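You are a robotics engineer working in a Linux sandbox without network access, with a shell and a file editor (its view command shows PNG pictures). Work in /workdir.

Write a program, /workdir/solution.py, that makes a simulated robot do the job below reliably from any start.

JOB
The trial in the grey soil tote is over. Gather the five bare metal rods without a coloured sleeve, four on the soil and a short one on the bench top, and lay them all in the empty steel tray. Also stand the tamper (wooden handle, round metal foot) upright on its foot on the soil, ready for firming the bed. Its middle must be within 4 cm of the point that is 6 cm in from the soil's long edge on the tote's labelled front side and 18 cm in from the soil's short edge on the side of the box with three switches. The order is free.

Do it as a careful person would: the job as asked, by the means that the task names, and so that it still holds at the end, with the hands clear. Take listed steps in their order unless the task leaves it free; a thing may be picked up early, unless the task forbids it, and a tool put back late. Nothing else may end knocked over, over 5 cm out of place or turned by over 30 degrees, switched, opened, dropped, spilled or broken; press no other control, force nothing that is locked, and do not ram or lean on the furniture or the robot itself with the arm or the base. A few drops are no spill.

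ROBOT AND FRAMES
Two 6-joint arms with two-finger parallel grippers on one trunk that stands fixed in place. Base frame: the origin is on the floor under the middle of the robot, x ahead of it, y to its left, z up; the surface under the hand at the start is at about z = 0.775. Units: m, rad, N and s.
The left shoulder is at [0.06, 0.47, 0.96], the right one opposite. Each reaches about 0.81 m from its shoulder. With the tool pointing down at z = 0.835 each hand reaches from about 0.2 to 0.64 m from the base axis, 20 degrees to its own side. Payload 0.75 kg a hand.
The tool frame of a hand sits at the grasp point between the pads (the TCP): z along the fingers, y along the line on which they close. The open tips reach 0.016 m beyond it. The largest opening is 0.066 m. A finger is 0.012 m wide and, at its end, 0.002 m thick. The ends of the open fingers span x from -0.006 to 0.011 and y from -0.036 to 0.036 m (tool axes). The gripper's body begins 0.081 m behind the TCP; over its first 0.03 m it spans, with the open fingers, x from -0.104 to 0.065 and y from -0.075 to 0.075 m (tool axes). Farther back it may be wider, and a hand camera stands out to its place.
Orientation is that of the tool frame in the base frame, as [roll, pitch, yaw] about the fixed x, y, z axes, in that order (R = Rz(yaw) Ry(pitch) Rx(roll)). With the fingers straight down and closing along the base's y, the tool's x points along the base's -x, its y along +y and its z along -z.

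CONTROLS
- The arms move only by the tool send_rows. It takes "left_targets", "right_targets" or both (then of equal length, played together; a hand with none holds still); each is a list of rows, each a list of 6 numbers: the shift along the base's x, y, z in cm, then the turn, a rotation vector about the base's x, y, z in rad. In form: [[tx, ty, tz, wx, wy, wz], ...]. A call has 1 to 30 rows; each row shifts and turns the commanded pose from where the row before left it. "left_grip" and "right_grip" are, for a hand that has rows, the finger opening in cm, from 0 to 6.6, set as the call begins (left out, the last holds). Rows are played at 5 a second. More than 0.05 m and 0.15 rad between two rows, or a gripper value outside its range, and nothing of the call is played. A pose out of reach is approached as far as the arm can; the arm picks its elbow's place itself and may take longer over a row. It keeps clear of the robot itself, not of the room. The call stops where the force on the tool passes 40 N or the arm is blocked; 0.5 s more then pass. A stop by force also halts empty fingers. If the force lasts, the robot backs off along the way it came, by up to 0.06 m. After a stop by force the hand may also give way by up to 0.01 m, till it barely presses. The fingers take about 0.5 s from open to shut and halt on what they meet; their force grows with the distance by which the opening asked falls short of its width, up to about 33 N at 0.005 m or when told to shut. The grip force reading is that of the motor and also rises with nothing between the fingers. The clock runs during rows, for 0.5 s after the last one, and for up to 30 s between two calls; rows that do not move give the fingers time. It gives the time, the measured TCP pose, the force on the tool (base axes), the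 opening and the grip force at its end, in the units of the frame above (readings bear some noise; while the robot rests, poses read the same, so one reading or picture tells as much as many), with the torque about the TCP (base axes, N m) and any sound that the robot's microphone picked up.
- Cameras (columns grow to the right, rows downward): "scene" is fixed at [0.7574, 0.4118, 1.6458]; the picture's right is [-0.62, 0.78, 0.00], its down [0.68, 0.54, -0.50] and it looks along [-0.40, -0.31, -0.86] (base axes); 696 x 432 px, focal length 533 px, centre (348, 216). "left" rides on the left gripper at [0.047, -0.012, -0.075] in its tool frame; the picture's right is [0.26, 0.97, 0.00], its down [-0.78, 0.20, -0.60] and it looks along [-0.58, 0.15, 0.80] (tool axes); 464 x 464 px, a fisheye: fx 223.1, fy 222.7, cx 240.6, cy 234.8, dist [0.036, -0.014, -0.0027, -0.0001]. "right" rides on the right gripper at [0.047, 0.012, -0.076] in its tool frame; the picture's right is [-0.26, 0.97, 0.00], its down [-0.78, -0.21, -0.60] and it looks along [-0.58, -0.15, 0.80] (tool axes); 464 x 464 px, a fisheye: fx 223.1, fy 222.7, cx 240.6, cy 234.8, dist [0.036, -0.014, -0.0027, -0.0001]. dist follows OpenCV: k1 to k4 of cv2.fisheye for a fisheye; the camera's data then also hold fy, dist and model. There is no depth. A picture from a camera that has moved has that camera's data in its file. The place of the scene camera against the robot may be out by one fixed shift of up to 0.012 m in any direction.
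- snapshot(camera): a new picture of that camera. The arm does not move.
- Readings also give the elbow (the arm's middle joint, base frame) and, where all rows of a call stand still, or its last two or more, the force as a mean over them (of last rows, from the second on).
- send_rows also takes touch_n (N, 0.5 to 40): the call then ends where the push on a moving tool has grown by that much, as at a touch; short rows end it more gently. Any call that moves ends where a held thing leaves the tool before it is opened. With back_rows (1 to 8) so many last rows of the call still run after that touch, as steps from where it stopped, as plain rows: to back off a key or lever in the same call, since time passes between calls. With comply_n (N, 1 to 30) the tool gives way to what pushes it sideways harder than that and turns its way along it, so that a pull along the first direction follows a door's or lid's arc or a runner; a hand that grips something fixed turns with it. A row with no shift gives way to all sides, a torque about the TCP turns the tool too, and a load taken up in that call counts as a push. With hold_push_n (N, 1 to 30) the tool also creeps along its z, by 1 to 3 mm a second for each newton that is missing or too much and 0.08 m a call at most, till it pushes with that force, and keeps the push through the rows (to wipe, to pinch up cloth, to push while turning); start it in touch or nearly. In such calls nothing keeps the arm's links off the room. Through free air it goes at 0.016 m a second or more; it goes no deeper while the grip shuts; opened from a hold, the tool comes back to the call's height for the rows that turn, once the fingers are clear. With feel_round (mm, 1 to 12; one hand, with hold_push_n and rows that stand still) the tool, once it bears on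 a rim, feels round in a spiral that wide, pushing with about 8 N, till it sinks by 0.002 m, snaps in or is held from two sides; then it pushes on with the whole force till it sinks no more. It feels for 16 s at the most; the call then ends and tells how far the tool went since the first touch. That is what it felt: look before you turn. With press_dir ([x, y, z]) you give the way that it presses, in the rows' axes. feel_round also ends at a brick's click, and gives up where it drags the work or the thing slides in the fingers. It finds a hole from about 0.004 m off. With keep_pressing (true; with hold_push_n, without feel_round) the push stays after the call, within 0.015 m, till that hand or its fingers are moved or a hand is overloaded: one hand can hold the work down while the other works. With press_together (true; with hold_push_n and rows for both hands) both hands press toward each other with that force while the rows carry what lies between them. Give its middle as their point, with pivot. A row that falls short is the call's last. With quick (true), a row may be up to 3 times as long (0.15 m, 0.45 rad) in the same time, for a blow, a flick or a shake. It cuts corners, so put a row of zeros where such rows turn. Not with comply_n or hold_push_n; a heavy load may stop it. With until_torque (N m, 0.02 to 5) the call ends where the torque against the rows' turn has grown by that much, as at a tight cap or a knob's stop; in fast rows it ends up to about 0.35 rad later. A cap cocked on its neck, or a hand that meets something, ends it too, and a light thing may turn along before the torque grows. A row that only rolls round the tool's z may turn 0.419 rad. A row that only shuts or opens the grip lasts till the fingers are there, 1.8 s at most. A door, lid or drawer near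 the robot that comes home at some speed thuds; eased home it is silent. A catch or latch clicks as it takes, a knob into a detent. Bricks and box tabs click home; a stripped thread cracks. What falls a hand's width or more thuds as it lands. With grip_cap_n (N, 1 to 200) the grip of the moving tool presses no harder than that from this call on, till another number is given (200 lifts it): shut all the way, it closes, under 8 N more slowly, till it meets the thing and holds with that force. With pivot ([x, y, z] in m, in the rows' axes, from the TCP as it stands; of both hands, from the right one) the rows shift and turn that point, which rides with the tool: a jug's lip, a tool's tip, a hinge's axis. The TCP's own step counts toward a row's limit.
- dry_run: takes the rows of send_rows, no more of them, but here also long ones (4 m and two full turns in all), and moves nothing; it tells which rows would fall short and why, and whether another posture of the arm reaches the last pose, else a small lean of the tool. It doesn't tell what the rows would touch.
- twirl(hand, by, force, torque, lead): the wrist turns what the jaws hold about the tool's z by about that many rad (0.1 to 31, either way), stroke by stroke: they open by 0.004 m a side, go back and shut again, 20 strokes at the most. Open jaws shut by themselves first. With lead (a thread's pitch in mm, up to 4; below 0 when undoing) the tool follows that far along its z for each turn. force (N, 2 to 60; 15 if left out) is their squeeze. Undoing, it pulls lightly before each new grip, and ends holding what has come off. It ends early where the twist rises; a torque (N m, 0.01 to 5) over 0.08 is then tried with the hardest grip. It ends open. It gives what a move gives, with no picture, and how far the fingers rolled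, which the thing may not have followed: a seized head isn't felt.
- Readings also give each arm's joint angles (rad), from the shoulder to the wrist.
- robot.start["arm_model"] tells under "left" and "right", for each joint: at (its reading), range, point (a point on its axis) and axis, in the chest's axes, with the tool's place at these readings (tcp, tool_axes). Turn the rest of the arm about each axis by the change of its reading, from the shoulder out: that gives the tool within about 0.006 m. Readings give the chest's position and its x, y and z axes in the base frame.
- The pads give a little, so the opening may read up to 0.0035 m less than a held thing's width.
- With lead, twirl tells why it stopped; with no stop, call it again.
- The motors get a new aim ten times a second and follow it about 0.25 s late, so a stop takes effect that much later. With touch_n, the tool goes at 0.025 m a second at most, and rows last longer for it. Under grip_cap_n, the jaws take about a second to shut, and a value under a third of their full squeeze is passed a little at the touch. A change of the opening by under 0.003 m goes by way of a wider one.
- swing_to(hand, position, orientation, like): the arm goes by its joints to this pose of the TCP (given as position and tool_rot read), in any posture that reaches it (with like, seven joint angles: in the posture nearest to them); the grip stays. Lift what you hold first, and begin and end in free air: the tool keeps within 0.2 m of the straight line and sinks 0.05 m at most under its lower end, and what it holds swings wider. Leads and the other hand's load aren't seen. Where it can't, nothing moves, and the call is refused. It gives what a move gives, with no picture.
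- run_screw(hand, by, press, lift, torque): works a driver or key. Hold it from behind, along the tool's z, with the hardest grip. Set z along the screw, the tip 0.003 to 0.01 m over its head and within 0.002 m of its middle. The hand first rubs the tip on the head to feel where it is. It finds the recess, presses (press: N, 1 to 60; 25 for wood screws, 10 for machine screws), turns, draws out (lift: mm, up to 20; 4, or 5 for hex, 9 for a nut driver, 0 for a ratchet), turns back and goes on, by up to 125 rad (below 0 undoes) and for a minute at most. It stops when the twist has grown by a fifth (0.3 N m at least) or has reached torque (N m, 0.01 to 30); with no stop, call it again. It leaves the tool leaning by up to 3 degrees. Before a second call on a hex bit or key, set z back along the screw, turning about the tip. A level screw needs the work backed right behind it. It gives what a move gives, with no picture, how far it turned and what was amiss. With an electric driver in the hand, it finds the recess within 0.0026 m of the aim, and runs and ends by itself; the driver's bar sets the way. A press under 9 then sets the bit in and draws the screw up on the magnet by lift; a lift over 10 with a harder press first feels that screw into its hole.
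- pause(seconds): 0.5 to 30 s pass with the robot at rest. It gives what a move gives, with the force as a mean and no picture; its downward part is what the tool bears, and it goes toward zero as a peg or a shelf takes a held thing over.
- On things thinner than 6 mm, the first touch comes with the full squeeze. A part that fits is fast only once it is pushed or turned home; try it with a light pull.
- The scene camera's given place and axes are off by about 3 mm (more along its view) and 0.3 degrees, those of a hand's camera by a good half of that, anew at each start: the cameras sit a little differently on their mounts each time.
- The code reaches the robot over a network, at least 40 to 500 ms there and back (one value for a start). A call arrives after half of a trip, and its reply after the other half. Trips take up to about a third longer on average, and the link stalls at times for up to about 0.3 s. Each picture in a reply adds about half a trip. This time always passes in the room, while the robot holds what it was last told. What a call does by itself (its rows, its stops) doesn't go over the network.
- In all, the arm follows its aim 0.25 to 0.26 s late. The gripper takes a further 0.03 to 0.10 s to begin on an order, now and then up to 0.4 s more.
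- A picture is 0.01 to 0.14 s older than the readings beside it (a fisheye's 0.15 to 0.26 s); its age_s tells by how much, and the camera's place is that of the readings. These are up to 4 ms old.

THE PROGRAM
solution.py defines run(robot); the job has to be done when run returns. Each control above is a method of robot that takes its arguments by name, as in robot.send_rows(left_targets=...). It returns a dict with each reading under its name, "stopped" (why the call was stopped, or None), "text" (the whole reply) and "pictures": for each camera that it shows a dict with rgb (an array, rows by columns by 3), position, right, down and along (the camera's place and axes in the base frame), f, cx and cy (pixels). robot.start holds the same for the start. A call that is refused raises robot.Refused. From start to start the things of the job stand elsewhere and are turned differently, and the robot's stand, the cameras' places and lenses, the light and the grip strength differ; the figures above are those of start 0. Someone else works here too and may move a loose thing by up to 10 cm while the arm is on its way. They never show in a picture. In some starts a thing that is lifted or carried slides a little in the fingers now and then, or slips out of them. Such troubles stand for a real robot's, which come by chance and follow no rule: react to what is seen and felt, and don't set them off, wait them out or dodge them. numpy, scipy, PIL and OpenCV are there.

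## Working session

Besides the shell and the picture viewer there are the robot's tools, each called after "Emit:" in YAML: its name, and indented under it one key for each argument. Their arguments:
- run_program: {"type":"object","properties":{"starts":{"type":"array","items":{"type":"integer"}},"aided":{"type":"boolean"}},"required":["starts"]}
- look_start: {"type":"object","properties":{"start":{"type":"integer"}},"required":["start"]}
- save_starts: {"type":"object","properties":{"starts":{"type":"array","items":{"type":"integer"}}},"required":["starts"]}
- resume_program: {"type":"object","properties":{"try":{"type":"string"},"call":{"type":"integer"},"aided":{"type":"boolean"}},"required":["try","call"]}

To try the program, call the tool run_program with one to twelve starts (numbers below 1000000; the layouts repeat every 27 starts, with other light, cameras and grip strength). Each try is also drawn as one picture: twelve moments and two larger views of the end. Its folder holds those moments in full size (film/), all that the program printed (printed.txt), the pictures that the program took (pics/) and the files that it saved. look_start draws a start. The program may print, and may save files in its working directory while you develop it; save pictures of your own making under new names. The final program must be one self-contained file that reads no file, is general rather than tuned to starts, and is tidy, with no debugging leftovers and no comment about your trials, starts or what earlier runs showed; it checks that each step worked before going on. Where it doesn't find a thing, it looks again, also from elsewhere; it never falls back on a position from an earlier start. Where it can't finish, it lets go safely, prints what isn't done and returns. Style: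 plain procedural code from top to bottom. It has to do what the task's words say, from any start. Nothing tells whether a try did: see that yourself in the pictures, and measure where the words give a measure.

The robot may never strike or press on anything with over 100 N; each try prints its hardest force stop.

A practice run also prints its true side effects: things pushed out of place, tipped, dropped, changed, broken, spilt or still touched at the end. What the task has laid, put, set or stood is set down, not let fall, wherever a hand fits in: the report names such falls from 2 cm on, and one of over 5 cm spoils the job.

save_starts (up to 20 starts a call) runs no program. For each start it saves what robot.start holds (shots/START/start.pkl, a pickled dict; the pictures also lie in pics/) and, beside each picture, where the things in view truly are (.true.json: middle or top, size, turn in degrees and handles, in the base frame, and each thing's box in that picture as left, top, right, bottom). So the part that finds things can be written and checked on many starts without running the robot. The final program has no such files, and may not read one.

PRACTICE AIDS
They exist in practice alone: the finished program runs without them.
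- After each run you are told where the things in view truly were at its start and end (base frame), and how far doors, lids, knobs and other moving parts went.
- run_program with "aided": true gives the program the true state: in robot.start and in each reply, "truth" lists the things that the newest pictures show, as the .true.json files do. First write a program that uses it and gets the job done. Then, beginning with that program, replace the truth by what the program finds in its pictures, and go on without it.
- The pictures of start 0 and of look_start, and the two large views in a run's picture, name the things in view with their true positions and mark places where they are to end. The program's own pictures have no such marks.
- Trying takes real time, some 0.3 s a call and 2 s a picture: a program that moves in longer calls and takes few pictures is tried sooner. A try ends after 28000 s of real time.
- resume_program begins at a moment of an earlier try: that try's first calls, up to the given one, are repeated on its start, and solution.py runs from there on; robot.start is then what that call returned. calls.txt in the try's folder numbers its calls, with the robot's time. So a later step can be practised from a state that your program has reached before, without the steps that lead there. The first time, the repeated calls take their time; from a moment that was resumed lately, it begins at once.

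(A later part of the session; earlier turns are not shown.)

Emit:
run_program:
  starts: [4,6,8,10,13,14,16,17,18,19,20,21]
  aided: true

```text
start 4: the program ran to its end; ended at 333 s after 212 calls; force stops 1, the hardest at 40 N; side effects: none; picture: runs/019_start4/film.png
truly, at the start (base frame, m): top metal rod middle [0.622, 0.255, 0.856], turned -87.0 degrees; steel tray top [0.355, 0.115, 0.778], turned 10.0 degrees; thick metal rod middle [0.625, 0.201, 0.857], turned -92.0 degrees; long metal rod middle [0.63, 0.14, 0.858], turned -86.0 degrees; bottom metal rod middle [0.626, 0.107, 0.857], turned -91.0 degrees; short metal rod middle [0.394, -0.067, 0.785], turned -90.0 degrees; soil tamper middle [0.261, -0.104, 0.842], turned -175.0 degrees; near soil patch top [0.605, 0.21, 0.848], turned -90.0 degrees; steel tray middle [0.355, 0.115, 0.787], turned 10.0 degrees
truly, at the end (base frame, m): top metal rod middle [0.256, 0.096, 0.789], turned -175.0 degrees; steel tray top [0.362, 0.119, 0.778], turned 10.0 degrees; thick metal rod middle [0.312, 0.107, 0.791], turned -170.0 degrees; long metal rod middle [0.366, 0.12, 0.791], turned 9.0 degrees; bottom metal rod middle [0.406, 0.128, 0.789], turned 9.0 degrees; short metal rod middle [0.441, 0.123, 0.789], turned -170.0 degrees; soil tamper middle [0.609, 0.212, 0.914], turned -161.0 degrees; near soil patch top [0.605, 0.21, 0.848], turned -90.0 degrees
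truly, parts that move: high spot switch turns from -18 (shut) to 18 (open) degrees: 18 at the start, 18 to 18 on the way, 18 at the end; light bar switch turns from -18 (shut) to 18 (open) degrees: 18 at the start, 18 to 18 on the way, 18 at the end
Done: the rods lie in the tray and the tamper stands on the soil.

start 6: the program ran to its end; ended at 430 s after 205 calls; force stops 0; side effects: none; picture: runs/019_start6/film.png
truly, at the start (base frame, m): top metal rod middle [0.672, 0.306, 0.856], turned -87.0 degrees; steel tray top [0.39, 0.246, 0.778], turned 170.0 degrees; thick metal rod middle [0.675, 0.251, 0.857], turned -92.0 degrees; long metal rod middle [0.68, 0.19, 0.858], turned -86.0 degrees; bottom metal rod middle [0.676, 0.158, 0.857], turned -91.0 degrees; short metal rod middle [0.444, -0.017, 0.785], turned -90.0 degrees; soil tamper middle [0.304, -0.095, 0.842], turned 76.0 degrees; near soil patch top [0.655, 0.26, 0.848], turned -90.0 degrees; steel tray middle [0.39, 0.246, 0.787], turned 170.0 degrees
truly, at the end (base frame, m): top metal rod middle [0.296, 0.264, 0.789], turned -11.0 degrees; steel tray top [0.389, 0.247, 0.778], turned 170.0 degrees; thick metal rod middle [0.342, 0.258, 0.791], turned -11.0 degrees; long metal rod middle [0.39, 0.248, 0.791], turned -10.0 degrees; bottom metal rod middle [0.434, 0.242, 0.789], turned -9.0 degrees; short metal rod middle [0.474, 0.229, 0.789], turned -10.0 degrees; soil tamper middle [0.657, 0.26, 0.914], turned 90.0 degrees; near soil patch top [0.655, 0.26, 0.848], turned -90.0 degrees
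truly, parts that move: high spot switch turns from -18 (shut) to 18 (open) degrees: 18 at the start, 18 to 18 on the way, 18 at the end; light bar switch turns from -18 (shut) to 18 (open) degrees: 18 at the start, 18 to 18 on the way, 18 at the end
Done: the rods lie in the tray and the tamper stands on the soil.

start 8: the program ran to its end; ended at 281 s after 164 calls; force stops 0; side effects: none; picture: runs/019_start8/film.png
truly, at the start (base frame, m): top metal rod middle [0.622, 0.255, 0.856], turned -87.0 degrees; steel tray top [0.406, 0.184, 0.778], turned -96.0 degrees; thick metal rod middle [0.625, 0.201, 0.857], turned -92.0 degrees; long metal rod middle [0.63, 0.14, 0.858], turned -86.0 degrees; bottom metal rod middle [0.626, 0.107, 0.857], turned -91.0 degrees; short metal rod middle [0.394, -0.067, 0.785], turned -90.0 degrees; soil tamper middle [0.305, -0.183, 0.842], turned 15.0 degrees; near soil patch top [0.605, 0.21, 0.848], turned -90.0 degrees; steel tray middle [0.406, 0.184, 0.787], turned -96.0 degrees
truly, at the end (base frame, m): top metal rod middle [0.417, 0.279, 0.789], turned -95.0 degrees; steel tray top [0.404, 0.163, 0.778], turned -95.0 degrees; thick metal rod middle [0.41, 0.234, 0.791], turned -80.0 degrees; long metal rod middle [0.401, 0.175, 0.791], turned -95.0 degrees; bottom metal rod middle [0.394, 0.116, 0.789], turned -95.0 degrees; short metal rod middle [0.394, 0.06, 0.789], turned -94.0 degrees; soil tamper middle [0.609, 0.213, 0.914], turned 16.0 degrees; near soil patch top [0.605, 0.21, 0.848], turned -90.0 degrees
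truly, parts that move: high spot switch turns from -18 (shut) to 18 (open) degrees: 18 at the start, 18 to 18 on the way, 18 at the end; light bar switch turns from -18 (shut) to 18 (open) degrees: 18 at the start, 18 to 18 on the way, 18 at the end
Done: the rods lie in the tray and the tamper stands on the soil.

start 10: the program ran to its end; ended at 286 s after 183 calls; force stops 5, the hardest at 40 N; side effects: none; picture: runs/019_start10/film.png
truly, at the start (base frame, m): top metal rod middle [0.622, 0.255, 0.856], turned -87.0 degrees; steel tray top [0.343, 0.174, 0.778], turned -7.0 degrees; thick metal rod middle [0.625, 0.201, 0.857], turned -92.0 degrees; long metal rod middle [0.63, 0.14, 0.858], turned -86.0 degrees; bottom metal rod middle [0.626, 0.107, 0.857], turned -91.0 degrees; short metal rod middle [0.394, -0.064, 0.785], turned -90.0 degrees; soil tamper middle [0.374, -0.17, 0.842], turned 180.0 degrees; near soil patch top [0.605, 0.21, 0.848], turned -90.0 degrees; steel tray middle [0.343, 0.174, 0.787], turned -7.0 degrees
truly, at the end (base frame, m): top metal rod middle [0.242, 0.186, 0.789], turned 172.0 degrees; steel tray top [0.349, 0.174, 0.778], turned -7.0 degrees; thick metal rod middle [0.286, 0.18, 0.791], turned 159.0 degrees; long metal rod middle [0.347, 0.173, 0.79], turned -8.0 degrees; bottom metal rod middle [0.395, 0.167, 0.789], turned -9.0 degrees; short metal rod middle [0.43, 0.162, 0.789], turned 173.0 degrees; soil tamper middle [0.613, 0.205, 0.914], turned -91.0 degrees; near soil patch top [0.605, 0.21, 0.848], turned -90.0 degrees
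truly, parts that move: high spot switch turns from -18 (shut) to 18 (open) degrees: 18 at the start, 18 to 18 on the way, 18 at the end; light bar switch turns from -18 (shut) to 18 (open) degrees: 18 at the start, 18 to 18 on the way, 18 at the end
Done: the rods lie in the tray and the tamper stands on the soil.

start 13: the program ran to its end; ended at 349 s after 188 calls; force stops 0; side effects: none; picture: runs/019_start13/film.png
truly, at the start (base frame, m): top metal rod middle [0.622, 0.256, 0.856], turned -87.0 degrees; steel tray top [0.366, 0.283, 0.778], turned -58.0 degrees; thick metal rod middle [0.625, 0.201, 0.857], turned -92.0 degrees; long metal rod middle [0.63, 0.14, 0.858], turned -86.0 degrees; bottom metal rod middle [0.626, 0.108, 0.857], turned -91.0 degrees; short metal rod middle [0.394, -0.067, 0.785], turned -90.0 degrees; soil tamper middle [0.356, 0.018, 0.843], turned -74.0 degrees; near soil patch top [0.605, 0.21, 0.848], turned -90.0 degrees; steel tray middle [0.366, 0.283, 0.787], turned -58.0 degrees
truly, at the end (base frame, m): top metal rod middle [0.322, 0.335, 0.789], turned -54.0 degrees; steel tray top [0.369, 0.279, 0.778], turned -57.0 degrees; thick metal rod middle [0.313, 0.362, 0.791], turned 121.0 degrees; long metal rod middle [0.348, 0.309, 0.791], turned -52.0 degrees; bottom metal rod middle [0.391, 0.25, 0.789], turned -57.0 degrees; short metal rod middle [0.414, 0.201, 0.789], turned -58.0 degrees; soil tamper middle [0.604, 0.207, 0.915], turned -37.0 degrees; near soil patch top [0.605, 0.21, 0.848], turned -90.0 degrees; steel tray middle [0.369, 0.279, 0.787], turned -57.0 degrees
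truly, parts that move: high spot switch turns from -18 (shut) to 18 (open) degrees: 18 at the start, 18 to 18 on the way, 18 at the end
Done: the rods lie in the tray and the tamper stands on the soil.

start 14: the program ran to its end; ended at 271 s after 166 calls; force stops 0; side effects: none; picture: runs/019_start14/film.png
truly, at the start (base frame, m): top metal rod middle [0.622, 0.256, 0.856], turned -87.0 degrees; steel tray top [0.389, 0.187, 0.778], turned -175.0 degrees; thick metal rod middle [0.625, 0.201, 0.857], turned -92.0 degrees; long metal rod middle [0.63, 0.14, 0.858], turned -86.0 degrees; bottom metal rod middle [0.626, 0.108, 0.857], turned -91.0 degrees; short metal rod middle [0.394, -0.067, 0.785], turned -90.0 degrees; soil tamper middle [0.245, -0.073, 0.842], turned -108.0 degrees; near soil patch top [0.605, 0.21, 0.848], turned -90.0 degrees; steel tray middle [0.389, 0.187, 0.787], turned -175.0 degrees
truly, at the end (base frame, m): top metal rod middle [0.282, 0.176, 0.789], turned -175.0 degrees; steel tray top [0.382, 0.187, 0.778], turned -175.0 degrees; thick metal rod middle [0.331, 0.178, 0.791], turned 5.0 degrees; long metal rod middle [0.383, 0.188, 0.791], turned 4.0 degrees; bottom metal rod middle [0.423, 0.192, 0.789], turned 6.0 degrees; short metal rod middle [0.457, 0.195, 0.789], turned -175.0 degrees; soil tamper middle [0.615, 0.205, 0.914], turned -63.0 degrees; near soil patch top [0.605, 0.21, 0.848], turned -90.0 degrees
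truly, parts that move: high spot switch turns from -18 (shut) to 18 (open) degrees: 18 at the start, 18 to 18 on the way, 18 at the end; light bar switch turns from -18 (shut) to 18 (open) degrees: 18 at the start, 18 to 18 on the way, 18 at the end
Done: the rods lie in the tray and the tamper stands on the soil.

start 16: the program ran to its end; ended at 286 s after 183 calls; force stops 0; side effects: none; picture: runs/019_start16/film.png
truly, at the start (base frame, m): top metal rod middle [0.622, 0.255, 0.856], turned -87.0 degrees; steel tray top [0.371, 0.259, 0.778], turned -90.0 degrees; thick metal rod middle [0.625, 0.201, 0.857], turned -92.0 degrees; long metal rod middle [0.63, 0.14, 0.858], turned -86.0 degrees; bottom metal rod middle [0.626, 0.107, 0.857], turned -91.0 degrees; short metal rod middle [0.394, -0.067, 0.785], turned -90.0 degrees; soil tamper middle [0.245, -0.101, 0.842], turned -175.0 degrees; near soil patch top [0.605, 0.21, 0.848], turned -90.0 degrees; steel tray middle [0.371, 0.259, 0.787], turned -90.0 degrees
truly, at the end (base frame, m): top metal rod middle [0.369, 0.359, 0.789], turned -91.0 degrees; steel tray top [0.37, 0.262, 0.778], turned -90.0 degrees; thick metal rod middle [0.368, 0.313, 0.791], turned 90.0 degrees; long metal rod middle [0.371, 0.261, 0.791], turned 90.0 degrees; bottom metal rod middle [0.371, 0.219, 0.789], turned 89.0 degrees; short metal rod middle [0.37, 0.182, 0.789], turned -91.0 degrees; soil tamper middle [0.605, 0.211, 0.914], turned -128.0 degrees; near soil patch top [0.605, 0.21, 0.848], turned -90.0 degrees; steel tray middle [0.37, 0.262, 0.787], turned -90.0 degrees
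truly, parts that move: high spot switch turns from -18 (shut) to 18 (open) degrees: 18 at the start, 18 to 18 on the way, 18 at the end; light bar switch turns from -18 (shut) to 18 (open) degrees: 18 at the start, 18 to 18 on the way, 18 at the end
Done: the rods lie in the tray and the tamper stands on the soil.

start 17: the program ran to its end; ended at 264 s after 169 calls; force stops 0; side effects: none; picture: runs/019_start17/film.png
truly, at the start (base frame, m): top metal rod middle [0.622, 0.306, 0.856], turned -87.0 degrees; steel tray top [0.387, 0.256, 0.778], turned -106.0 degrees; thick metal rod middle [0.625, 0.251, 0.857], turned -92.0 degrees; long metal rod middle [0.63, 0.19, 0.858], turned -86.0 degrees; bottom metal rod middle [0.626, 0.158, 0.857], turned -91.0 degrees; short metal rod middle [0.394, -0.017, 0.785], turned -90.0 degrees; soil tamper middle [0.378, -0.091, 0.842], turned 20.0 degrees; near soil patch top [0.605, 0.26, 0.848], turned -90.0 degrees; sleeved rod middle [0.71, -0.47, 0.855], turned 60.0 degrees; sleeved rod middle [0.71, -0.35, 0.855], turned -40.0 degrees; steel tray middle [0.387, 0.256, 0.787], turned -106.0 degrees; sleeved rod middle [0.77, -0.47, 0.855], turned -100.0 degrees; sleeved rod middle [0.77, -0.41, 0.855], turned -150.0 degrees; rod rack middle [0.74, -0.38, 0.796], turned -90.0 degrees; sleeved rod middle [0.77, -0.35, 0.855], turned 160.0 degrees
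truly, at the end (base frame, m): top metal rod middle [0.412, 0.362, 0.789], turned -105.0 degrees; steel tray top [0.386, 0.263, 0.778], turned -105.0 degrees; thick metal rod middle [0.392, 0.302, 0.791], turned -107.0 degrees; long metal rod middle [0.377, 0.223, 0.791], turned 74.0 degrees; bottom metal rod middle [0.361, 0.17, 0.789], turned 75.0 degrees; short metal rod middle [0.385, 0.261, 0.789], turned -106.0 degrees; soil tamper middle [0.608, 0.26, 0.914], turned 59.0 degrees; near soil patch top [0.605, 0.26, 0.848], turned -90.0 degrees
truly, parts that move: high spot switch turns from -18 (shut) to 18 (open) degrees: 18 at the start, 18 to 18 on the way, 18 at the end; light bar switch turns from -18 (shut) to 18 (open) degrees: 18 at the start, 18 to 18 on the way, 18 at the end
Done: the rods lie in the tray and the tamper stands on the soil.

start 18: the program ran to its end; ended at 297 s after 168 calls; force stops 0; side effects: none; picture: runs/019_start18/film.png
truly, at the start (base frame, m): top metal rod middle [0.622, 0.256, 0.856], turned -87.0 degrees; steel tray top [0.323, 0.252, 0.778], turned -103.0 degrees; thick metal rod middle [0.625, 0.201, 0.857], turned -92.0 degrees; long metal rod middle [0.63, 0.14, 0.858], turned -86.0 degrees; bottom metal rod middle [0.626, 0.108, 0.857], turned -91.0 degrees; short metal rod middle [0.394, -0.067, 0.785], turned -90.0 degrees; soil tamper middle [0.251, -0.141, 0.842], turned 72.0 degrees; near soil patch top [0.605, 0.21, 0.848], turned -90.0 degrees; sleeved rod middle [0.71, -0.52, 0.855], turned 60.0 degrees; sleeved rod middle [0.71, -0.4, 0.855], turned -40.0 degrees; steel tray middle [0.323, 0.252, 0.787], turned -103.0 degrees; sleeved rod middle [0.77, -0.46,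 0.855], turned -150.0 degrees; sleeved rod middle [0.77, -0.52, 0.855], turned -100.0 degrees; rod rack middle [0.74, -0.43, 0.796], turned -90.0 degrees; sleeved rod middle [0.77, -0.4, 0.855], turned 160.0 degrees; sleeved rod middle [0.77, -0.34, 0.855], turned 110.0 degrees
truly, at the end (base frame, m): top metal rod middle [0.324, 0.247, 0.789], turned -104.0 degrees; steel tray top [0.322, 0.248, 0.778], turned -103.0 degrees; thick metal rod middle [0.34, 0.35, 0.791], turned 80.0 degrees; long metal rod middle [0.333, 0.3, 0.791], turned 76.0 degrees; bottom metal rod middle [0.311, 0.199, 0.789], turned 77.0 degrees; short metal rod middle [0.297, 0.154, 0.789], turned -104.0 degrees; soil tamper middle [0.609, 0.215, 0.915], turned 119.0 degrees; near soil patch top [0.605, 0.21, 0.848], turned -90.0 degrees
truly, parts that move: high spot switch turns from -18 (shut) to 18 (open) degrees: 18 at the start, 18 to 18 on the way, 18 at the end; light bar switch turns from -18 (shut) to 18 (open) degrees: 18 at the start, 18 to 18 on the way, 18 at the end
Done: the rods lie in the tray and the tamper stands on the soil.

start 19: the program ran to its end; ended at 265 s after 165 calls; force stops 0; side effects: none; picture: runs/019_start19/film.png
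truly, at the start (base frame, m): top metal rod middle [0.622, 0.306, 0.856], turned -87.0 degrees; steel tray top [0.368, 0.167, 0.778], turned 29.0 degrees; thick metal rod middle [0.625, 0.251, 0.857], turned -92.0 degrees; long metal rod middle [0.63, 0.19, 0.858], turned -86.0 degrees; bottom metal rod middle [0.626, 0.158, 0.857], turned -91.0 degrees; short metal rod middle [0.394, -0.017, 0.785], turned -90.0 degrees; soil tamper middle [0.352, -0.085, 0.842], turned 162.0 degrees; near soil patch top [0.605, 0.26, 0.848], turned -90.0 degrees; steel tray middle [0.368, 0.167, 0.787], turned 29.0 degrees
truly, at the end (base frame, m): top metal rod middle [0.449, 0.211, 0.789], turned -151.0 degrees; steel tray top [0.364, 0.166, 0.778], turned 30.0 degrees; thick metal rod middle [0.388, 0.184, 0.79], turned -151.0 degrees; long metal rod middle [0.33, 0.145, 0.79], turned 29.0 degrees; bottom metal rod middle [0.283, 0.121, 0.789], turned 29.0 degrees; short metal rod middle [0.359, 0.166, 0.789], turned -149.0 degrees; soil tamper middle [0.607, 0.264, 0.914], turned -157.0 degrees; near soil patch top [0.605, 0.26, 0.848], turned -90.0 degrees
truly, parts that move: high spot switch turns from -18 (shut) to 18 (open) degrees: 18 at the start, 18 to 18 on the way, 18 at the end; light bar switch turns from -18 (shut) to 18 (open) degrees: 18 at the start, 18 to 18 on the way, 18 at the end
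Done: the rods lie in the tray and the tamper stands on the soil.

start 20: the program ran to its end; ended at 374 s after 213 calls; force stops 0; side effects: none; picture: runs/019_start20/film.png
truly, at the start (base frame, m): top metal rod middle [0.672, 0.305, 0.856], turned -87.0 degrees; steel tray top [0.392, 0.271, 0.778], turned -162.0 degrees; thick metal rod middle [0.675, 0.251, 0.857], turned -92.0 degrees; long metal rod middle [0.681, 0.19, 0.858], turned -86.0 degrees; bottom metal rod middle [0.676, 0.157, 0.857], turned -91.0 degrees; short metal rod middle [0.444, -0.017, 0.785], turned -90.0 degrees; soil tamper middle [0.334, -0.131, 0.842], turned -163.0 degrees; near soil patch top [0.655, 0.26, 0.848], turned -90.0 degrees; steel tray middle [0.392, 0.271, 0.787], turned -162.0 degrees
truly, at the end (base frame, m): top metal rod middle [0.29, 0.239, 0.789], turned 16.0 degrees; steel tray top [0.379, 0.268, 0.778], turned -161.0 degrees; thick metal rod middle [0.436, 0.289, 0.791], turned -162.0 degrees; long metal rod middle [0.336, 0.251, 0.791], turned 18.0 degrees; bottom metal rod middle [0.381, 0.269, 0.789], turned 20.0 degrees; short metal rod middle [0.482, 0.31, 0.789], turned 20.0 degrees; soil tamper middle [0.659, 0.263, 0.914], turned -148.0 degrees; near soil patch top [0.655, 0.26, 0.848], turned -90.0 degrees; steel tray middle [0.379, 0.268, 0.787], turned -161.0 degrees
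truly, parts that move: high spot switch turns from -18 (shut) to 18 (open) degrees: 18 at the start, 18 to 18 on the way, 18 at the end; light bar switch turns from -18 (shut) to 18 (open) degrees: 18 at the start, 18 to 18 on the way, 18 at the end
Done: the rods lie in the tray and the tamper stands on the soil.

start 21: the program ran to its end; ended at 343 s after 164 calls; force stops 0; side effects: none; picture: runs/019_start21/film.png
truly, at the start (base frame, m): top metal rod middle [0.622, 0.305, 0.856], turned -87.0 degrees; steel tray top [0.347, 0.215, 0.778], turned 92.0 degrees; thick metal rod middle [0.625, 0.251, 0.857], turned -92.0 degrees; long metal rod middle [0.631, 0.19, 0.858], turned -86.0 degrees; bottom metal rod middle [0.626, 0.157, 0.857], turned -91.0 degrees; short metal rod middle [0.394, -0.017, 0.785], turned -90.0 degrees; soil tamper middle [0.241, -0.024, 0.842], turned -91.0 degrees; near soil patch top [0.605, 0.26, 0.848], turned -90.0 degrees; steel tray middle [0.347, 0.215, 0.787], turned 92.0 degrees
truly, at the end (base frame, m): top metal rod middle [0.345, 0.315, 0.789], turned -88.0 degrees; steel tray top [0.347, 0.208, 0.778], turned 92.0 degrees; thick metal rod middle [0.345, 0.28, 0.791], turned 62.0 degrees; long metal rod middle [0.352, 0.209, 0.79], turned 90.0 degrees; bottom metal rod middle [0.348, 0.166, 0.789], turned 92.0 degrees; short metal rod middle [0.349, 0.115, 0.789], turned -88.0 degrees; soil tamper middle [0.611, 0.259, 0.914], turned -46.0 degrees; near soil patch top [0.605, 0.26, 0.848], turned -90.0 degrees
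truly, parts that move: high spot switch turns from -18 (shut) to 18 (open) degrees: 18 at the start, 18 to 18 on the way, 18 at the end; light bar switch turns from -18 (shut) to 18 (open) degrees: 18 at the start, 18 to 18 on the way, 18 at the end
Done: the rods lie in the tray and the tamper stands on the soil.
```

```bash
cd /workdir; cp -r src exp/src_run019; for d in runs/019_start*; do echo "== $d: $(grep -c STEP $d/log.txt) steps, $(grep -c SURVEY $d/log.txt) surveys, $(grep -c STOP $d/log.txt) stops, notloc $(grep -c 'NOT LOC' $d/log.txt), $(grep '   tote' $d/log.txt)"; grep -h "slipped" $d/printed.txt; grep -n "STOP\|heard" $d/log.txt | cut -c1-210; done
```

```text
== runs/019_start10: 6 steps, 1 surveys, 5 stops, notloc 3,    tote [0.745 0.099 0.   ] 0.45
262:  247.1 l n4 [ 315 -231  872] [-87  -3  61] L0.583 F [-10  19   1] g26.4  STOP row 3 (left hand): the force on the tool passed its limit a 
264:  248.5 l n4 [ 313 -229  875] [-87  -9  65] L0.578 F [-5 10  1] g26.4  STOP row 4 (left hand): the force on the tool passed its limit a 
266:  249.9 l n4 [ 309 -229  877] [-87 -16  67] L0.574 F [-4  9  1] g26.4  STOP row 4 (left hand): the force on the tool passed its limit a 
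269:  251.4 l n4 [ 306 -229  880] [-85 -21  68] L0.573 F [-3  8  1] g26.4  STOP row 4 (left hand): the force on the tool passed its limit a 
275:  254.9 l n3 [ 309 -231  907] [-85 -26  69] L0.574 F [ 4 -7 -1] g26.4  STOP row 3 (left hand): the force on the tool passed its limit a 
== runs/019_start13: 7 steps, 3 surveys, 0 stops, notloc 0,    tote [0.736 0.087 0.002] 0.38
== runs/019_start14: 6 steps, 1 surveys, 0 stops, notloc 0,    tote [0.743 0.099 0.   ] 0.43
== runs/019_start16: 6 steps, 1 surveys, 0 stops, notloc 0,    tote [0.741 0.096 0.   ] 0.55
== runs/019_start17: 6 steps, 1 surveys, 0 stops, notloc 0,    tote [0.739 0.142 0.   ] 0.79
== runs/019_start18: 6 steps, 1 surveys, 0 stops, notloc 0,    tote [0.739 0.093 0.002] 0.64
== runs/019_start19: 6 steps, 1 surveys, 0 stops, notloc 0,    tote [0.735 0.141 0.   ] 0.51
== runs/019_start20: 10 steps, 5 surveys, 0 stops, notloc 0,    tote [0.781 0.146 0.   ] 0.34
== runs/019_start21: 6 steps, 1 surveys, 0 stops, notloc 0,    tote [ 0.738  0.143 -0.008] 0.52
== runs/019_start4: 8 steps, 3 surveys, 1 stops, notloc 1,    tote [0.74  0.108 0.002] 0.4
236:  210.6 l n2 [392 -63 796] [ -1 -11  23] L0.563 F [-7 14  0] g25.8  STOP row 1 (left hand): the force on the tool passed its limit a 
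== runs/019_start6: 7 steps, 2 surveys, 0 stops, notloc 0,    tote [0.788 0.143 0.002] 0.54
== runs/019_start8: 6 steps, 1 surveys, 0 stops, notloc 0,    tote [0.739 0.086 0.002] 0.47
```

```bash
cd /workdir && sed -n 245,300p runs/019_start10/log.txt | cut -c1-200; echo ======; grep -n "STEP\|SURVEY" runs/019_start4/log.txt runs/019_start20/log.txt runs/019_start13/log.txt runs/019_start6/log.txt | cut -c1-200
```

```text
  233.0 l n12 [ 344 -130  965] [-50   0  51] L0.534 F [-6 20  1] g65.9   
          TRUE soil tamper [ 307. -234.  843. -179.    0.]
      look16 off [ 2.7  1.5 -2.7] slack [1.3 0.3 6.5] (29, 29) 
   tamper ([ 310. -232.  775.] [0. 0. 1.]) 0.775 0.71
   grasp [ 0.31  -0.237  0.876 -1.528 -0.     1.1  ] 1.53
  236.9 l n9 [ 306 -193  950] [-89  -1  62] L0.548 F [ 4 -8  2] g65.9   
      look17 off [ 2.7  1.5 -2.7] slack [1.3 0.3 6.5] 0 NOT LOCATED
   tamper ([ 320. -229.  775.] [0. 0. 1.]) 0.775 0.76
  239.8 l n5 [ 323 -231  913] [-87   0  63] L0.582 F [-11  19   5] g65.9   
  240.7 l n2 [ 320 -235  912] [-87   0  63] L0.585 F [-14  23   4] g65.9   
  242.3 l n5 [ 319 -236  879] [-88   0  64] L0.583 F [ 3 -4  5] g65.9   
  243.2 l n2 [ 320 -234  871] [-87   0  63] L0.582 F [ 2 -5  4] g65.9   
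   down [ 0.2  0.3 -5.1  2.9  1.5  0.7]
  244.4 l n2 [ 320 -234  870] [-87   0  63] L0.582 F [ 5 -8  3] g26.4   
  246.1 l n5 [ 317 -230  872] [-87  -1  59] L0.585 F [  3  -6 -12] g26.4   
          TRUE soil tamper [ 307. -228.  845. -179.    4.]
   stand [0.614 0.214 0.943 0.015 0.    1.102] 0.04 [ 0.087 -0.     0.039] 1.1
  247.1 l n4 [ 315 -231  872] [-87  -3  61] L0.583 F [-10  19   1] g26.4  STOP row 3 (left hand): the force on the tool passed its limit a 
          TRUE soil tamper [ 304. -229.  845. -179.    4.]
  248.5 l n4 [ 313 -229  875] [-87  -9  65] L0.578 F [-5 10  1] g26.4  STOP row 4 (left hand): the force on the tool passed its limit a 
          TRUE soil tamper [ 298. -230.  848. -179.   10.]
  249.9 l n4 [ 309 -229  877] [-87 -16  67] L0.574 F [-4  9  1] g26.4  STOP row 4 (left hand): the force on the tool passed its limit a 
          TRUE soil tamper [ 290. -232.  851. -178.   17.]
   stand [0.614 0.214 0.943 0.015 0.    1.102] 0.04 [ 0.087 -0.     0.039] 1.1
  251.4 l n4 [ 306 -229  880] [-85 -21  68] L0.573 F [-3  8  1] g26.4  STOP row 4 (left hand): the force on the tool passed its limit a 
          TRUE soil tamper [ 286. -232.  855. -177.   22.]
  252.6 l n3 [ 305 -230  895] [-84 -26  68] L0.573 F [  6 -14 -11] g26.4   
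          TRUE soil tamper [ 283. -233.  870. -176.   27.]
  253.7 l n3 [ 306 -231  904] [-84 -26  68] L0.574 F [  8 -19 -19] g26.4   
          TRUE soil tamper [ 284. -234.  879. -176.   27.]
  254.9 l n3 [ 309 -231  907] [-85 -26  69] L0.574 F [ 4 -7 -1] g26.4  STOP row 3 (left hand): the force on the tool passed its limit a 
          TRUE soil tamper [ 286. -234.  882. -177.   27.]
  256.1 l n3 [ 308 -229  902] [-84 -26  68] L0.573 F [  8 -17 -12] g26.4   
          TRUE soil tamper [ 286. -232.  878. -176.   27.]
  257.2 l n3 [ 307 -230  924] [-85 -25  70] L0.573 F [ 16 -26 -13] g26.4   
          TRUE soil tamper [ 285. -234.  899. -177.   27.]
  261.8 l n20 [ 507   53 1053] [-31   4  54] L0.504 F [ 15 -17  -2] g26.4   
          TRUE soil tamper [ 499.   54. 1033. -121.    9.]
  262.7 l n2 [ 505   60 1039] [-29   3  52] L0.497 F [ 15 -17   0] g26.4   
          TRUE soil tamper [ 497.   60. 1019. -120.   10.]
  265.3 l n10 [ 613  217 1037] [ 0 -1 66] L0.475 F [ 1 -2  4] g26.4   
          TRUE soil tamper [ 609.  209. 1020.  -90.    6.]
  266.4 l n3 [ 613  217 1008] [ 1  0 63] L0.475 F [-11   7  -1] g26.4   
          TRUE soil tamper [608. 210. 991. -90.   2.]
      look18 off [4.7 1.6 1.7] slack [3.3 0.2 4.1] (23, 30) 
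  269.2 l n4 [617 214 978] [ 1 -1 64] L0.469 F [ 3 -2  4] g26.4   
          TRUE soil tamper [610. 206. 958. -90.   2.]
  273.2 l n17 [617 213 935] [ 0  0 64] L0.459 F [2 0 8] g26.4 HP  
          TRUE soil tamper [610. 204. 915. -91.   2.]
   down [  2.3  -0.8  -8.2 -18.4  -8.   22.8]
  273.9 l n1 [617 213 934] [ 0  0 64] L0.459 F [1 0 4] g26.4   
  275.1 l n3 [615 214 931] [ 0 -1 64] L0.459 F [1 0 2] g66.1   
          TRUE soil tamper [613. 205. 914. -91.   0.]
  276.7 l n5 [616 214 977] [ 1  1 62] L0.474 F [ 0  0 -8] g66.1   
      look19 off [6.7 0.3 0.9] slack [3.3 0.3 4.4] (27, 37) 
   tamper ([614. 213. 848.] [0. 0. 1.]) 0.848 0.68
======
runs/019_start4/log.txt:20:STEP left (619 264 3 L130 w13 s0.99 ny g0.848) [ 0.622  0.264  0.867  0.048 -0.     0.3  ] 0.1
runs/019_start4/log.txt:73:STEP left (622 211 -3 L132 w13 s0.93 ny g0.848) [ 0.624  0.212  0.868 -0.059 -0.09   0.35 ] 0.3
runs/019_start4/log.txt:121:STEP left (629 148 5 L148 w15 s1.00 ny g0.848) [ 0.617  0.147  0.865 -3.061  0.09  -0.55 ] 0.57
runs/019_start4/log.txt:174:STEP left (625 116 -1 L138 w14 s0.99 ny g0.848) [ 0.617  0.116  0.864 -3.164  0.09  -0.6  ] 0.81
runs/019_start4/log.txt:225:STEP left (388 -61 1 L112 w13 s0.95 yy g0.775) [ 0.398 -0.058  0.796  0.014 -0.27   0.3  ] 0.59
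runs/019_start4/log.txt:239:SURVEY
runs/019_start4/log.txt:249:STEP left tamper [ 0.255 -0.103  0.873 -1.243  0.     0.5  ] 0.13
runs/019_start4/log.txt:285:STEP left (387 -62 0 L112 w12 s0.96 yy g0.775) [ 0.388 -0.061  0.794 -3.141  0.27  -0.3  ] 2.68
runs/019_start4/log.txt:291:SURVEY
runs/019_start4/log.txt:299:STEP left (388 -62 -0 L112 w13 s0.96 yy g0.775) [ 0.4   -0.061  0.796 -0.001 -0.18   0.6  ] 4.94
runs/019_start4/log.txt:349:SURVEY
runs/019_start20/log.txt:25:STEP left (659 306 4 L126 w9 s0.96 ny g0.848) [ 0.656  0.306  0.864 -3.077 -0.    -0.45 ] 0.55
runs/019_start20/log.txt:70:STEP left (664 251 -1 L137 w10 s0.77 ny g0.848) [ 0.656  0.251  0.864 -3.168 -0.    -0.55 ] 0.59
runs/019_start20/log.txt:75:SURVEY
runs/019_start20/log.txt:90:STEP left (668 191 4 L146 w12 s0.94 ny g0.848) [ 0.66   0.191  0.863 -3.078 -0.    -0.7  ] 1.28
runs/019_start20/log.txt:135:STEP left (664 160 -3 L136 w11 s0.88 ny g0.848) [ 0.659  0.16   0.864 -3.187  0.09  -0.7  ] 1.7
runs/019_start20/log.txt:179:STEP left (664 251 -2 L137 w10 s0.75 ny g0.848) [ 0.657  0.252  0.866 -3.169  0.18  -0.45 ] 3.39
runs/019_start20/log.txt:184:SURVEY
runs/019_start20/log.txt:200:STEP left (662 252 -2 L132 w9 s0.75 ny g0.848) [ 0.662  0.252  0.862 -3.174 -0.    -0.75 ] 5.66
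runs/019_start20/log.txt:206:SURVEY
runs/019_start20/log.txt:219:STEP left (664 251 -2 L138 w9 s0.76 ny g0.848) [ 0.662  0.253  0.869 -0.03  -0.18   0.45 ] 7.75
runs/019_start20/log.txt:265:STEP left (431 -20 0 L110 w9 s0.92 yn g0.775) [ 0.444 -0.018  0.796  0.001 -0.18   0.45 ] 0.44
runs/019_start20/log.txt:269:SURVEY
runs/019_start20/log.txt:276:STEP left tamper [ 0.317 -0.135  0.874 -1.168  0.     0.7  ] 0.26
runs/019_start20/log.txt:317:STEP left (427 -16 -0 L112 w12 s0.91 yy g0.775) [ 0.428 -0.015  0.793 -3.145  0.18  -0.35 ] 2.61
runs/019_start20/log.txt:362:SURVEY
runs/019_start13/log.txt:19:STEP left (616 253 7 L132 w13 s0.99 ny g0.848) [ 0.618  0.254  0.867  0.117 -0.     0.3  ] 0.13
runs/019_start13/log.txt:62:SURVEY
runs/019_start13/log.txt:72:STEP left (620 196 -1 L128 w11 s0.93 yy g0.848) [ 0.616  0.196  0.865 -3.152  0.09  -0.5  ] 0.54
runs/019_start13/log.txt:120:STEP left (625 134 4 L150 w14 s0.99 ny g0.848) [ 0.613  0.133  0.864 -3.077  0.09  -0.6  ] 0.85
runs/019_start13/log.txt:191:STEP left (620 103 -1 L138 w14 s1.00 ny g0.848) [ 0.616  0.104  0.865 -3.157  0.18  -0.6  ] 1.36
runs/019_start13/log.txt:196:SURVEY
runs/019_start13/log.txt:204:STEP left (620 103 -2 L140 w13 s0.99 ny g0.848) [ 0.616  0.103  0.862 -3.184 -0.    -0.75 ] 3.61
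runs/019_start13/log.txt:247:STEP left tamper [ 0.348  0.003  0.873 -1.018  0.     0.5  ] 0.24
runs/019_start13/log.txt:282:STEP left (384 -79 3 L112 w12 s0.97 yy g0.775) [ 0.394 -0.076  0.797  0.044 -0.36   0.3  ] 0.87
runs/019_start13/log.txt:327:SURVEY
runs/019_start6/log.txt:19:STEP left (667 304 2 L128 w12 s0.99 ny g0.848) [ 0.663  0.304  0.865 -3.115 -0.09  -0.5  ] 0.66
runs/019_start6/log.txt:65:STEP left (670 253 -4 L128 w12 s0.95 yy g0.848) [ 0.667  0.253  0.865 -3.216 -0.09  -0.55 ] 0.76
runs/019_start6/log.txt:113:STEP left (677 190 5 L148 w15 s1.00 ny g0.848) [ 0.665  0.189  0.864 -3.059  0.09  -0.6  ] 0.93
runs/019_start6/log.txt:158:STEP left (672 158 -1 L136 w13 s0.99 yy g0.848) [ 0.668  0.159  0.864 -3.16   0.09  -0.65 ] 1.27
runs/019_start6/log.txt:202:STEP left (438 -17 0 L112 w12 s0.97 yy g0.775) [ 0.449 -0.015  0.795  0.001 -0.18   0.3  ] 0.38
runs/019_start6/log.txt:242:STEP left tamper [ 0.296 -0.099  0.873 -1.177  0.     0.6  ] 0.18
runs/019_start6/log.txt:274:SURVEY
runs/019_start6/log.txt:283:STEP left tamper [ 0.695  0.302  0.947 -0.258  0.     0.7  ] 0.31
runs/019_start6/log.txt:320:SURVEY
```

```bash
cd /workdir && sed -n '225,239p;285,312p' runs/019_start4/log.txt | cut -c1-200; echo =====20; sed -n '70,75p;179,184p;200,206p;219,228p;265,269p' runs/019_start20/log.txt | cut -c1-200; echo ====13;  sed -n '50,62p;191,196p' runs/019_start13/log.txt | cut -c1-200; echo ====6;  sed -n '255,320p' runs/019_start6/log.txt | cut -c1-200
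```

```text
STEP left (388 -61 1 L112 w13 s0.95 yy g0.775) [ 0.398 -0.058  0.796  0.014 -0.27   0.3  ] 0.59
  202.0 l n8 [396 -52 903] [  3 -18  19] L0.558 F [-10  18   1] g66.1   
      look13 off [ 2.9 16.2 -1.7] slack [-2.6  2.5  4.7] (76, 85) 
   again ['(395 -61 180 L118 w14 s0.96 yy g0.775)']
   grasp [ 0.393 -0.06   0.796 -0.004 -0.18   0.4  ] 0.38 (395 -61 180 L118 w14 s0.96 yy g0.775)
  205.2 l n4 [394 -52 850] [  0 -11  23] L0.558 F [-6 15  2] g36.1   
  206.4 l n3 [392 -53 822] [  0 -10  23] L0.558 F [-5 10  4] g36.1   
  207.3 l n2 [392 -54 819] [  0 -10  23] L0.559 F [-11  25   2] g36.1   
  208.8 l n4 [392 -59 797] [  0 -10  23] L0.561 F [-11  23   8] g36.5   
  209.8 l n2 [393 -63 797] [  0 -11  23] L0.563 F [-13  26  12] g37.0   
   down [ 0.2 -3.1  1.5 -1.  -6.9  9.1]
  210.6 l n2 [392 -63 796] [ -1 -11  23] L0.563 F [-7 14  0] g25.8  STOP row 1 (left hand): the force on the tool passed its limit a 
  211.8 l n2 [392 -65 797] [ -1 -11  24] L0.563 F [  8 -21   0] g36.3   
  213.5 l n6 [392 -53 841] [ -1 -10  23] L0.560 F [ 14 -26  -5] g36.7   
SURVEY
STEP left (387 -62 0 L112 w12 s0.96 yy g0.775) [ 0.388 -0.061  0.794 -3.141  0.27  -0.3  ] 2.68
  262.4 l n3 [ 610  216 1050] [-50  -2  43] L0.538 F [ -3   1 -10] g66.1   
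  267.0 l n20 [387 -54 911] [-182   20  -11] L0.560 F [-14  25  -3] g66.1   
  268.1 l n3 [389 -63 894] [-180   18  -18] L0.559 F [ 1 -1  6] g66.1   
      look18 off [ 3.1 13.5 -0.1] slack [-2.3  2.3  4.7] (90, 91) 
   again []
SURVEY
  275.8 l n27 [ 272  553 1075] [-8 -2 -4] L0.389 F [-10  -4 -11] g66.1   
  277.0 l n3 [ 271  581 1076] [ 0  0 -2] L0.389 F [-1 -1 -5] g66.1   
   tray [0.355 0.127 0.172] 0.5
   tamper ([606. 222. 848.] [0. 0. 1.]) 0.848 0.85
   rod (661 352 -12 L52 w17 s0.80 ny g0.848)
   rod (388 -62 -0 L112 w13 s0.96 yy g0.775)
   in tray ['(308 108 102 L125 w0 s0.84 yy g0.778)', '(402 135 96 L125 w0 s0.77 yy g0.778)', '(358 141 99 L125 w0 s0.74 yy g0.778)', '(246 117 102 L125 w0 s0.50 yy g0.778)'] [True, True, True, True]
STEP left (388 -62 -0 L112 w13 s0.96 yy g0.775) [ 0.4   -0.061  0.796 -0.001 -0.18   0.6  ] 4.94
  283.1 l n21 [400 -55 888] [ 6 -9 37] L0.566 F [-10  28  -1] g66.1   
  284.3 l n3 [398 -62 868] [  0 -11  37] L0.552 F [ 11 -29  -4] g66.1   
  285.6 l n3 [400 -61 893] [  0 -13  37] L0.549 F [  9 -24  -4] g66.1   
      look19 off [ 7.  19.  -3.5] slack [-2.4  2.8  4.5] (57, 64) 
   again ['(403 -63 180 L104 w13 s0.96 yn g0.775)']
   grasp [ 0.4   -0.063  0.795 -0.003 -0.09   0.6  ] 0.61 (393 -63 -0 L123 w13 s0.96 ny g0.775)
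  288.7 l n4 [402 -57 867] [-1 -7 35] L0.563 F [-11  27   0] g36.1   
  289.9 l n3 [400 -58 845] [ 0 -5 34] L0.568 F [-10  28   1] g36.1   
  291.0 l n3 [401 -61 825] [ 0 -5 35] L0.568 F [0 0 5] g36.1   
  292.6 l n5 [400 -62 794] [ 0 -6 35] L0.567 F [-2  4  6] g36.1   
   down [-0.7  0.  -0.9 -1.6 -7.4  5.5]
  293.8 l n2 [399 -62 793] [ 0 -5 35] L0.567 F [-8 23  7] g14.7   
  295.4 l n5 [397 -56 813] [ 0 -2 33] L0.571 F [ -2   3 -10] g14.7   
=====20
STEP left (664 251 -1 L137 w10 s0.77 ny g0.848) [ 0.656  0.251  0.864 -3.168 -0.    -0.55 ] 0.59
   67.0 l n29 [651 253 965] [-183    8  -33] L0.562 F [-20   7  -2] g65.9   
   68.2 l n3 [659 253 960] [-181    0  -37] L0.562 F [-21  11  -3] g65.9   
      look5 off [-16.7   8.    2.1] slack [-3.4 -0.5 -0.9] (136, 161) 
   again []
SURVEY
STEP left (664 251 -2 L137 w10 s0.75 ny g0.848) [ 0.657  0.252  0.866 -3.169  0.18  -0.45 ] 3.39
  184.1 l n29 [651 251 969] [-183   12  -34] L0.558 F [-11   3   1] g66.4   
  185.2 l n3 [659 254 962] [-182    5  -37] L0.558 F [-12   6   0] g66.4   
      look13 off [-16.4   9.    3.4] slack [-3.4 -0.8 -1. ] (140, 176) 
   again []
SURVEY
STEP left (662 252 -2 L132 w9 s0.75 ny g0.848) [ 0.662  0.252  0.862 -3.174 -0.    -0.75 ] 5.66
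  213.8 l n43 [626 275 976] [-108   30    2] L0.547 F [-19   8  -2] g66.4   
  217.0 l n43 [660 254 954] [-180    5  -37] L0.556 F [-20  11  -2] g66.4   
  218.2 l n3 [662 252 943] [-182    0  -41] L0.547 F [18 -9  1] g66.4   
      look16 off [-16.6  10.1   1.4] slack [-3.4 -0.5 -1. ] (136, 158) 
   again []
SURVEY
STEP left (664 251 -2 L138 w9 s0.76 ny g0.848) [ 0.662  0.253  0.869 -0.03  -0.18   0.45 ] 7.75
  236.1 l n9 [657 249 958] [  2 -17  30] L0.565 F [-21   8  -1] g66.4   
      look18 off [-14.2   7.5   6.3] slack [-3.4 -1.8 -0.6] (119, 147) 
   again ['(665 253 -2 L134 w9 s0.64 ny g0.848)']
   grasp [ 0.661  0.254  0.869 -0.042 -0.18   0.45 ] 2.02 (664 253 -2 L137 w9 s0.76 ny g0.848)
  239.2 l n4 [662 264 919] [ -3 -11  27] L0.577 F [-27   8  -3] g36.2   
  240.4 l n3 [664 263 900] [ -3 -10  26] L0.578 F [ 4 -1  6] g36.2   
  241.4 l n2 [662 260 894] [ -2 -10  26] L0.578 F [-1  1  4] g36.2   
  242.7 l n4 [660 253 868] [ -2 -10  26] L0.573 F [ 4 -2  6] g36.2   
   down [-0.9 -1.4 -1.2  6.3 -0.2  0.9]
STEP left (431 -20 0 L110 w9 s0.92 yn g0.775) [ 0.444 -0.018  0.796  0.001 -0.18   0.45 ] 0.44
  277.7 l n10 [441 -11 896] [  4 -13  24] L0.558 F [-12  18   0] g66.1   
      look21 off [-17.    2.6   4.8] slack [-3.5 -1.3 -0.7] (121, 127) 
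   again []
SURVEY
====13
   43.9 l n9 [333 320 807] [34  9 18] L0.320 F [ 0 -4 14] g14.7 HP  
   down [ 1.8 -1.1  9.2 14.3  1.3 13.8]
   44.8 l n1 [333 320 807] [34  9 18] L0.320 F [ 2 -2  4] g14.7   
   46.1 l n3 [333 322 809] [34  9 18] L0.320 F [ 4 -1  0] g34.4   
          TRUE steel tray [369. 279. 787. -57.   0.]
   47.8 l n5 [334 317 869] [33 10 17] L0.340 F [ -2   3 -10] g34.5   
          TRUE top metal rod [316. 346. 789. 117.  88.]
   49.9 l n7 [ 398  271 1026] [-1 -4 -3] L0.480 F [-16   8  -8] g34.5   
   51.0 l n2 [ 397  278 1020] [ 0  0 -6] L0.487 F [-14   9  -7] g65.7   
      look3 off [-8.9 -5.2  6.2] slack [-4.2 -1.8 -1. ] (112, 122) 
   tray [ 0.359  0.279 -1.   ] 0.54
   in tray ['(320 351 30 L125 w0 s0.59 yy g0.778)'] [False]
SURVEY
STEP left (620 103 -1 L138 w14 s1.00 ny g0.848) [ 0.616  0.104  0.865 -3.157  0.18  -0.6  ] 1.36
  196.4 l n28 [612 108 962] [-182   23  -36] L0.555 F [-20  15  -2] g65.7   
  197.8 l n3 [617 102 962] [-182   16  -40] L0.564 F [-21  16  -3] g65.7   
      look11 off [-5.7 -1.8  5.3] slack [-3.2 -0.9 -1.2] (245, 280) 
   again []
SURVEY
====6
  337.5 l n4 [ 296 -101  934] [-68  -1  31] L0.535 F [  0   2 -11] g28.3   
          TRUE soil tamper [298. -93. 908.  75.   2.]
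  341.7 l n16 [ 532  127 1051] [-37   1  32] L0.539 F [ -8   5 -12] g28.3   
          TRUE soil tamper [ 528.  132. 1023.  105.    1.]
  344.8 l n10 [ 655  256 1033] [-20   0  36] L0.560 F [ 4 -2  4] g27.8   
          TRUE soil tamper [ 649.  258. 1003.  124.    4.]
  346.4 l n3 [ 657  255 1012] [-19   0  35] L0.559 F [ 4 -2  6] g27.8   
          TRUE soil tamper [650. 257. 982. 124.   3.]
      look17 off [-1.9  6.8 -3.2] slack [-2.   1.9  3.8] (115, 123) 
  350.7 l n3 [656 257 973] [-20   0  34] L0.548 F [ 5 -2  6] g27.8   
          TRUE soil tamper [653. 258. 948. 124.   3.]
  355.0 l n16 [658 256 939] [-19   0  36] L0.537 F [11 -3 10] g27.8 HP  
          TRUE soil tamper [655. 258. 914. 124.   1.]
   down [ 1.2  0.5 -3.1  8.6  3.9 20.7]
  356.2 l n1 [658 256 939] [-19   0  36] L0.537 F [ 2 -1  4] g27.8   
  357.9 l n3 [656 257 937] [-19   0  35] L0.537 F [-12   5  -1] g65.7   
  359.9 l n5 [657 257 987] [-20   0  33] L0.559 F [-9  3 -9] g65.7   
      look18 off [-1.5  6.8 -3.4] slack [-2.1  2.1  3.8] (118, 130) 
   tamper ([651. 259. 848.] [0. 0. 1.]) 0.848 0.82
SURVEY
  364.4 l n3 [ 662  255 1038] [-20   0  37] L0.567 F [-2  0 -8] g65.7   
  368.6 l n16 [ 288  564 1108] [-3 -2  6] L0.416 F [8 2 2] g65.7   
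          TRUE soil tamper [699. 307. 914.  94.   2.]
  370.2 l n3 [ 290  561 1081] [-1  0  2] L0.398 F [-1  2  8] g65.7   
  371.6 l n2 [ 274  581 1077] [0 0 0] L0.395 F [7 2 4] g65.7   
   tray [ 0.384  0.246 -0.167] 0.77
   tamper ([691. 303. 848.] [0. 0. 1.]) 0.848 0.81
   in tray ['(338 269 78 L125 w0 s0.87 yy g0.778)', '(386 264 81 L125 w0 s0.78 yy g0.778)', '(428 243 81 L125 w0 s0.78 yy g0.778)', '(467 230 81 L125 w0 s0.77 yy g0.778)', '(290 277 81 L125 w0 s0.72 y
STEP left tamper [ 0.695  0.302  0.947 -0.258  0.     0.7  ] 0.31
  377.8 l n15 [ 656  310 1028] [-13   0  38] L0.540 F [-20   8  -5] g65.7   
      look19 off [-1.6  6.6 -4.4] slack [-1.8  1.9  3.8] (118, 136) 
   tamper ([693. 307. 848.] [0. 0. 1.]) 0.848 0.88
  382.6 l n5 [699 302 981] [-15   0  40] L0.559 F [-24   6  -3] g65.7   
  384.0 l n2 [701 306 978] [-15   0  40] L0.558 F [14 -5  5] g65.7   
  385.5 l n2 [699 307 973] [-15   0  39] L0.557 F [22 -5  3] g65.7   
  386.9 l n2 [696 306 976] [-15   0  39] L0.555 F [29 -8  3] g65.7   
  389.0 l n5 [698 307 957] [-15   0  41] L0.545 F [18 -4  3] g65.7   
  390.7 l n3 [697 306 953] [-15   0  41] L0.544 F [11 -2  5] g65.7   
  392.1 l n2 [696 304 947] [-15   0  41] L0.543 F [-12   2   1] g65.7   
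   down [-1.7 -1.5  0.5 -6.4 -4.6  8.4]
  393.8 l n2 [696 305 947] [-15   0  40] L0.544 F [3 0 7] g29.6   
  395.9 l n5 [694 306 972] [-15   0  38] L0.556 F [-12   2 -10] g29.6   
          TRUE soil tamper [694. 305. 940.  94.   3.]
   stand [ 0.655  0.256  0.947 -0.345  0.     0.704] 0.0 [0.066 0.    0.073] 0.7
  397.5 l n3 [ 699  305 1012] [-16   0  40] L0.569 F [-14   3 -12] g29.6   
          TRUE soil tamper [700. 305. 980.  94.   2.]
  399.3 l n4 [ 673  271 1023] [-18   0  39] L0.561 F [26 -9  2] g29.6   
          TRUE soil tamper [673. 272. 991.  91.   3.]
  401.0 l n3 [ 654  258 1018] [-20   0  40] L0.543 F [ 29 -10   2] g29.6   
          TRUE soil tamper [656. 259. 985.  90.   2.]
      look20 off [-1.1  6.9 -4.5] slack [-1.7  1.9  3.5] (105, 120) 
  405.6 l n4 [652 255 989] [-19   0  41] L0.528 F [16 -6  2] g29.6   
          TRUE soil tamper [655. 256. 957.  90.   2.]
  407.0 l n2 [653 253 989] [-20   0  42] L0.527 F [-1  0  2] g29.6   
          TRUE soil tamper [655. 253. 957.  89.   1.]
  408.4 l n2 [653 256 976] [-20   0  40] L0.527 F [-12   3  -4] g29.6   
          TRUE soil tamper [655. 257. 944.  90.   2.]
  412.4 l n15 [656 257 946] [-20   0  42] L0.517 F [ 8 -3  9] g29.6 HP  
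          TRUE soil tamper [658. 258. 914.  90.   2.]
   down [ 0.7  0.3 -0.6  3.6  2.7 20.3]
  413.7 l n1 [656 257 946] [-20   0  42] L0.517 F [-8  3  3] g29.6   
  415.4 l n3 [654 258 942] [-20   0  40] L0.517 F [-15   4  -2] g65.7   
  417.4 l n5 [656 257 986] [-20   0  38] L0.539 F [-2  1 -9] g65.7   
      look21 off [-1.6  7.7 -4.5] slack [-2.   1.7  3.7] (123, 140) 
   tamper ([649. 262. 848.] [0. 0. 1.]) 0.848 0.8
SURVEY
```

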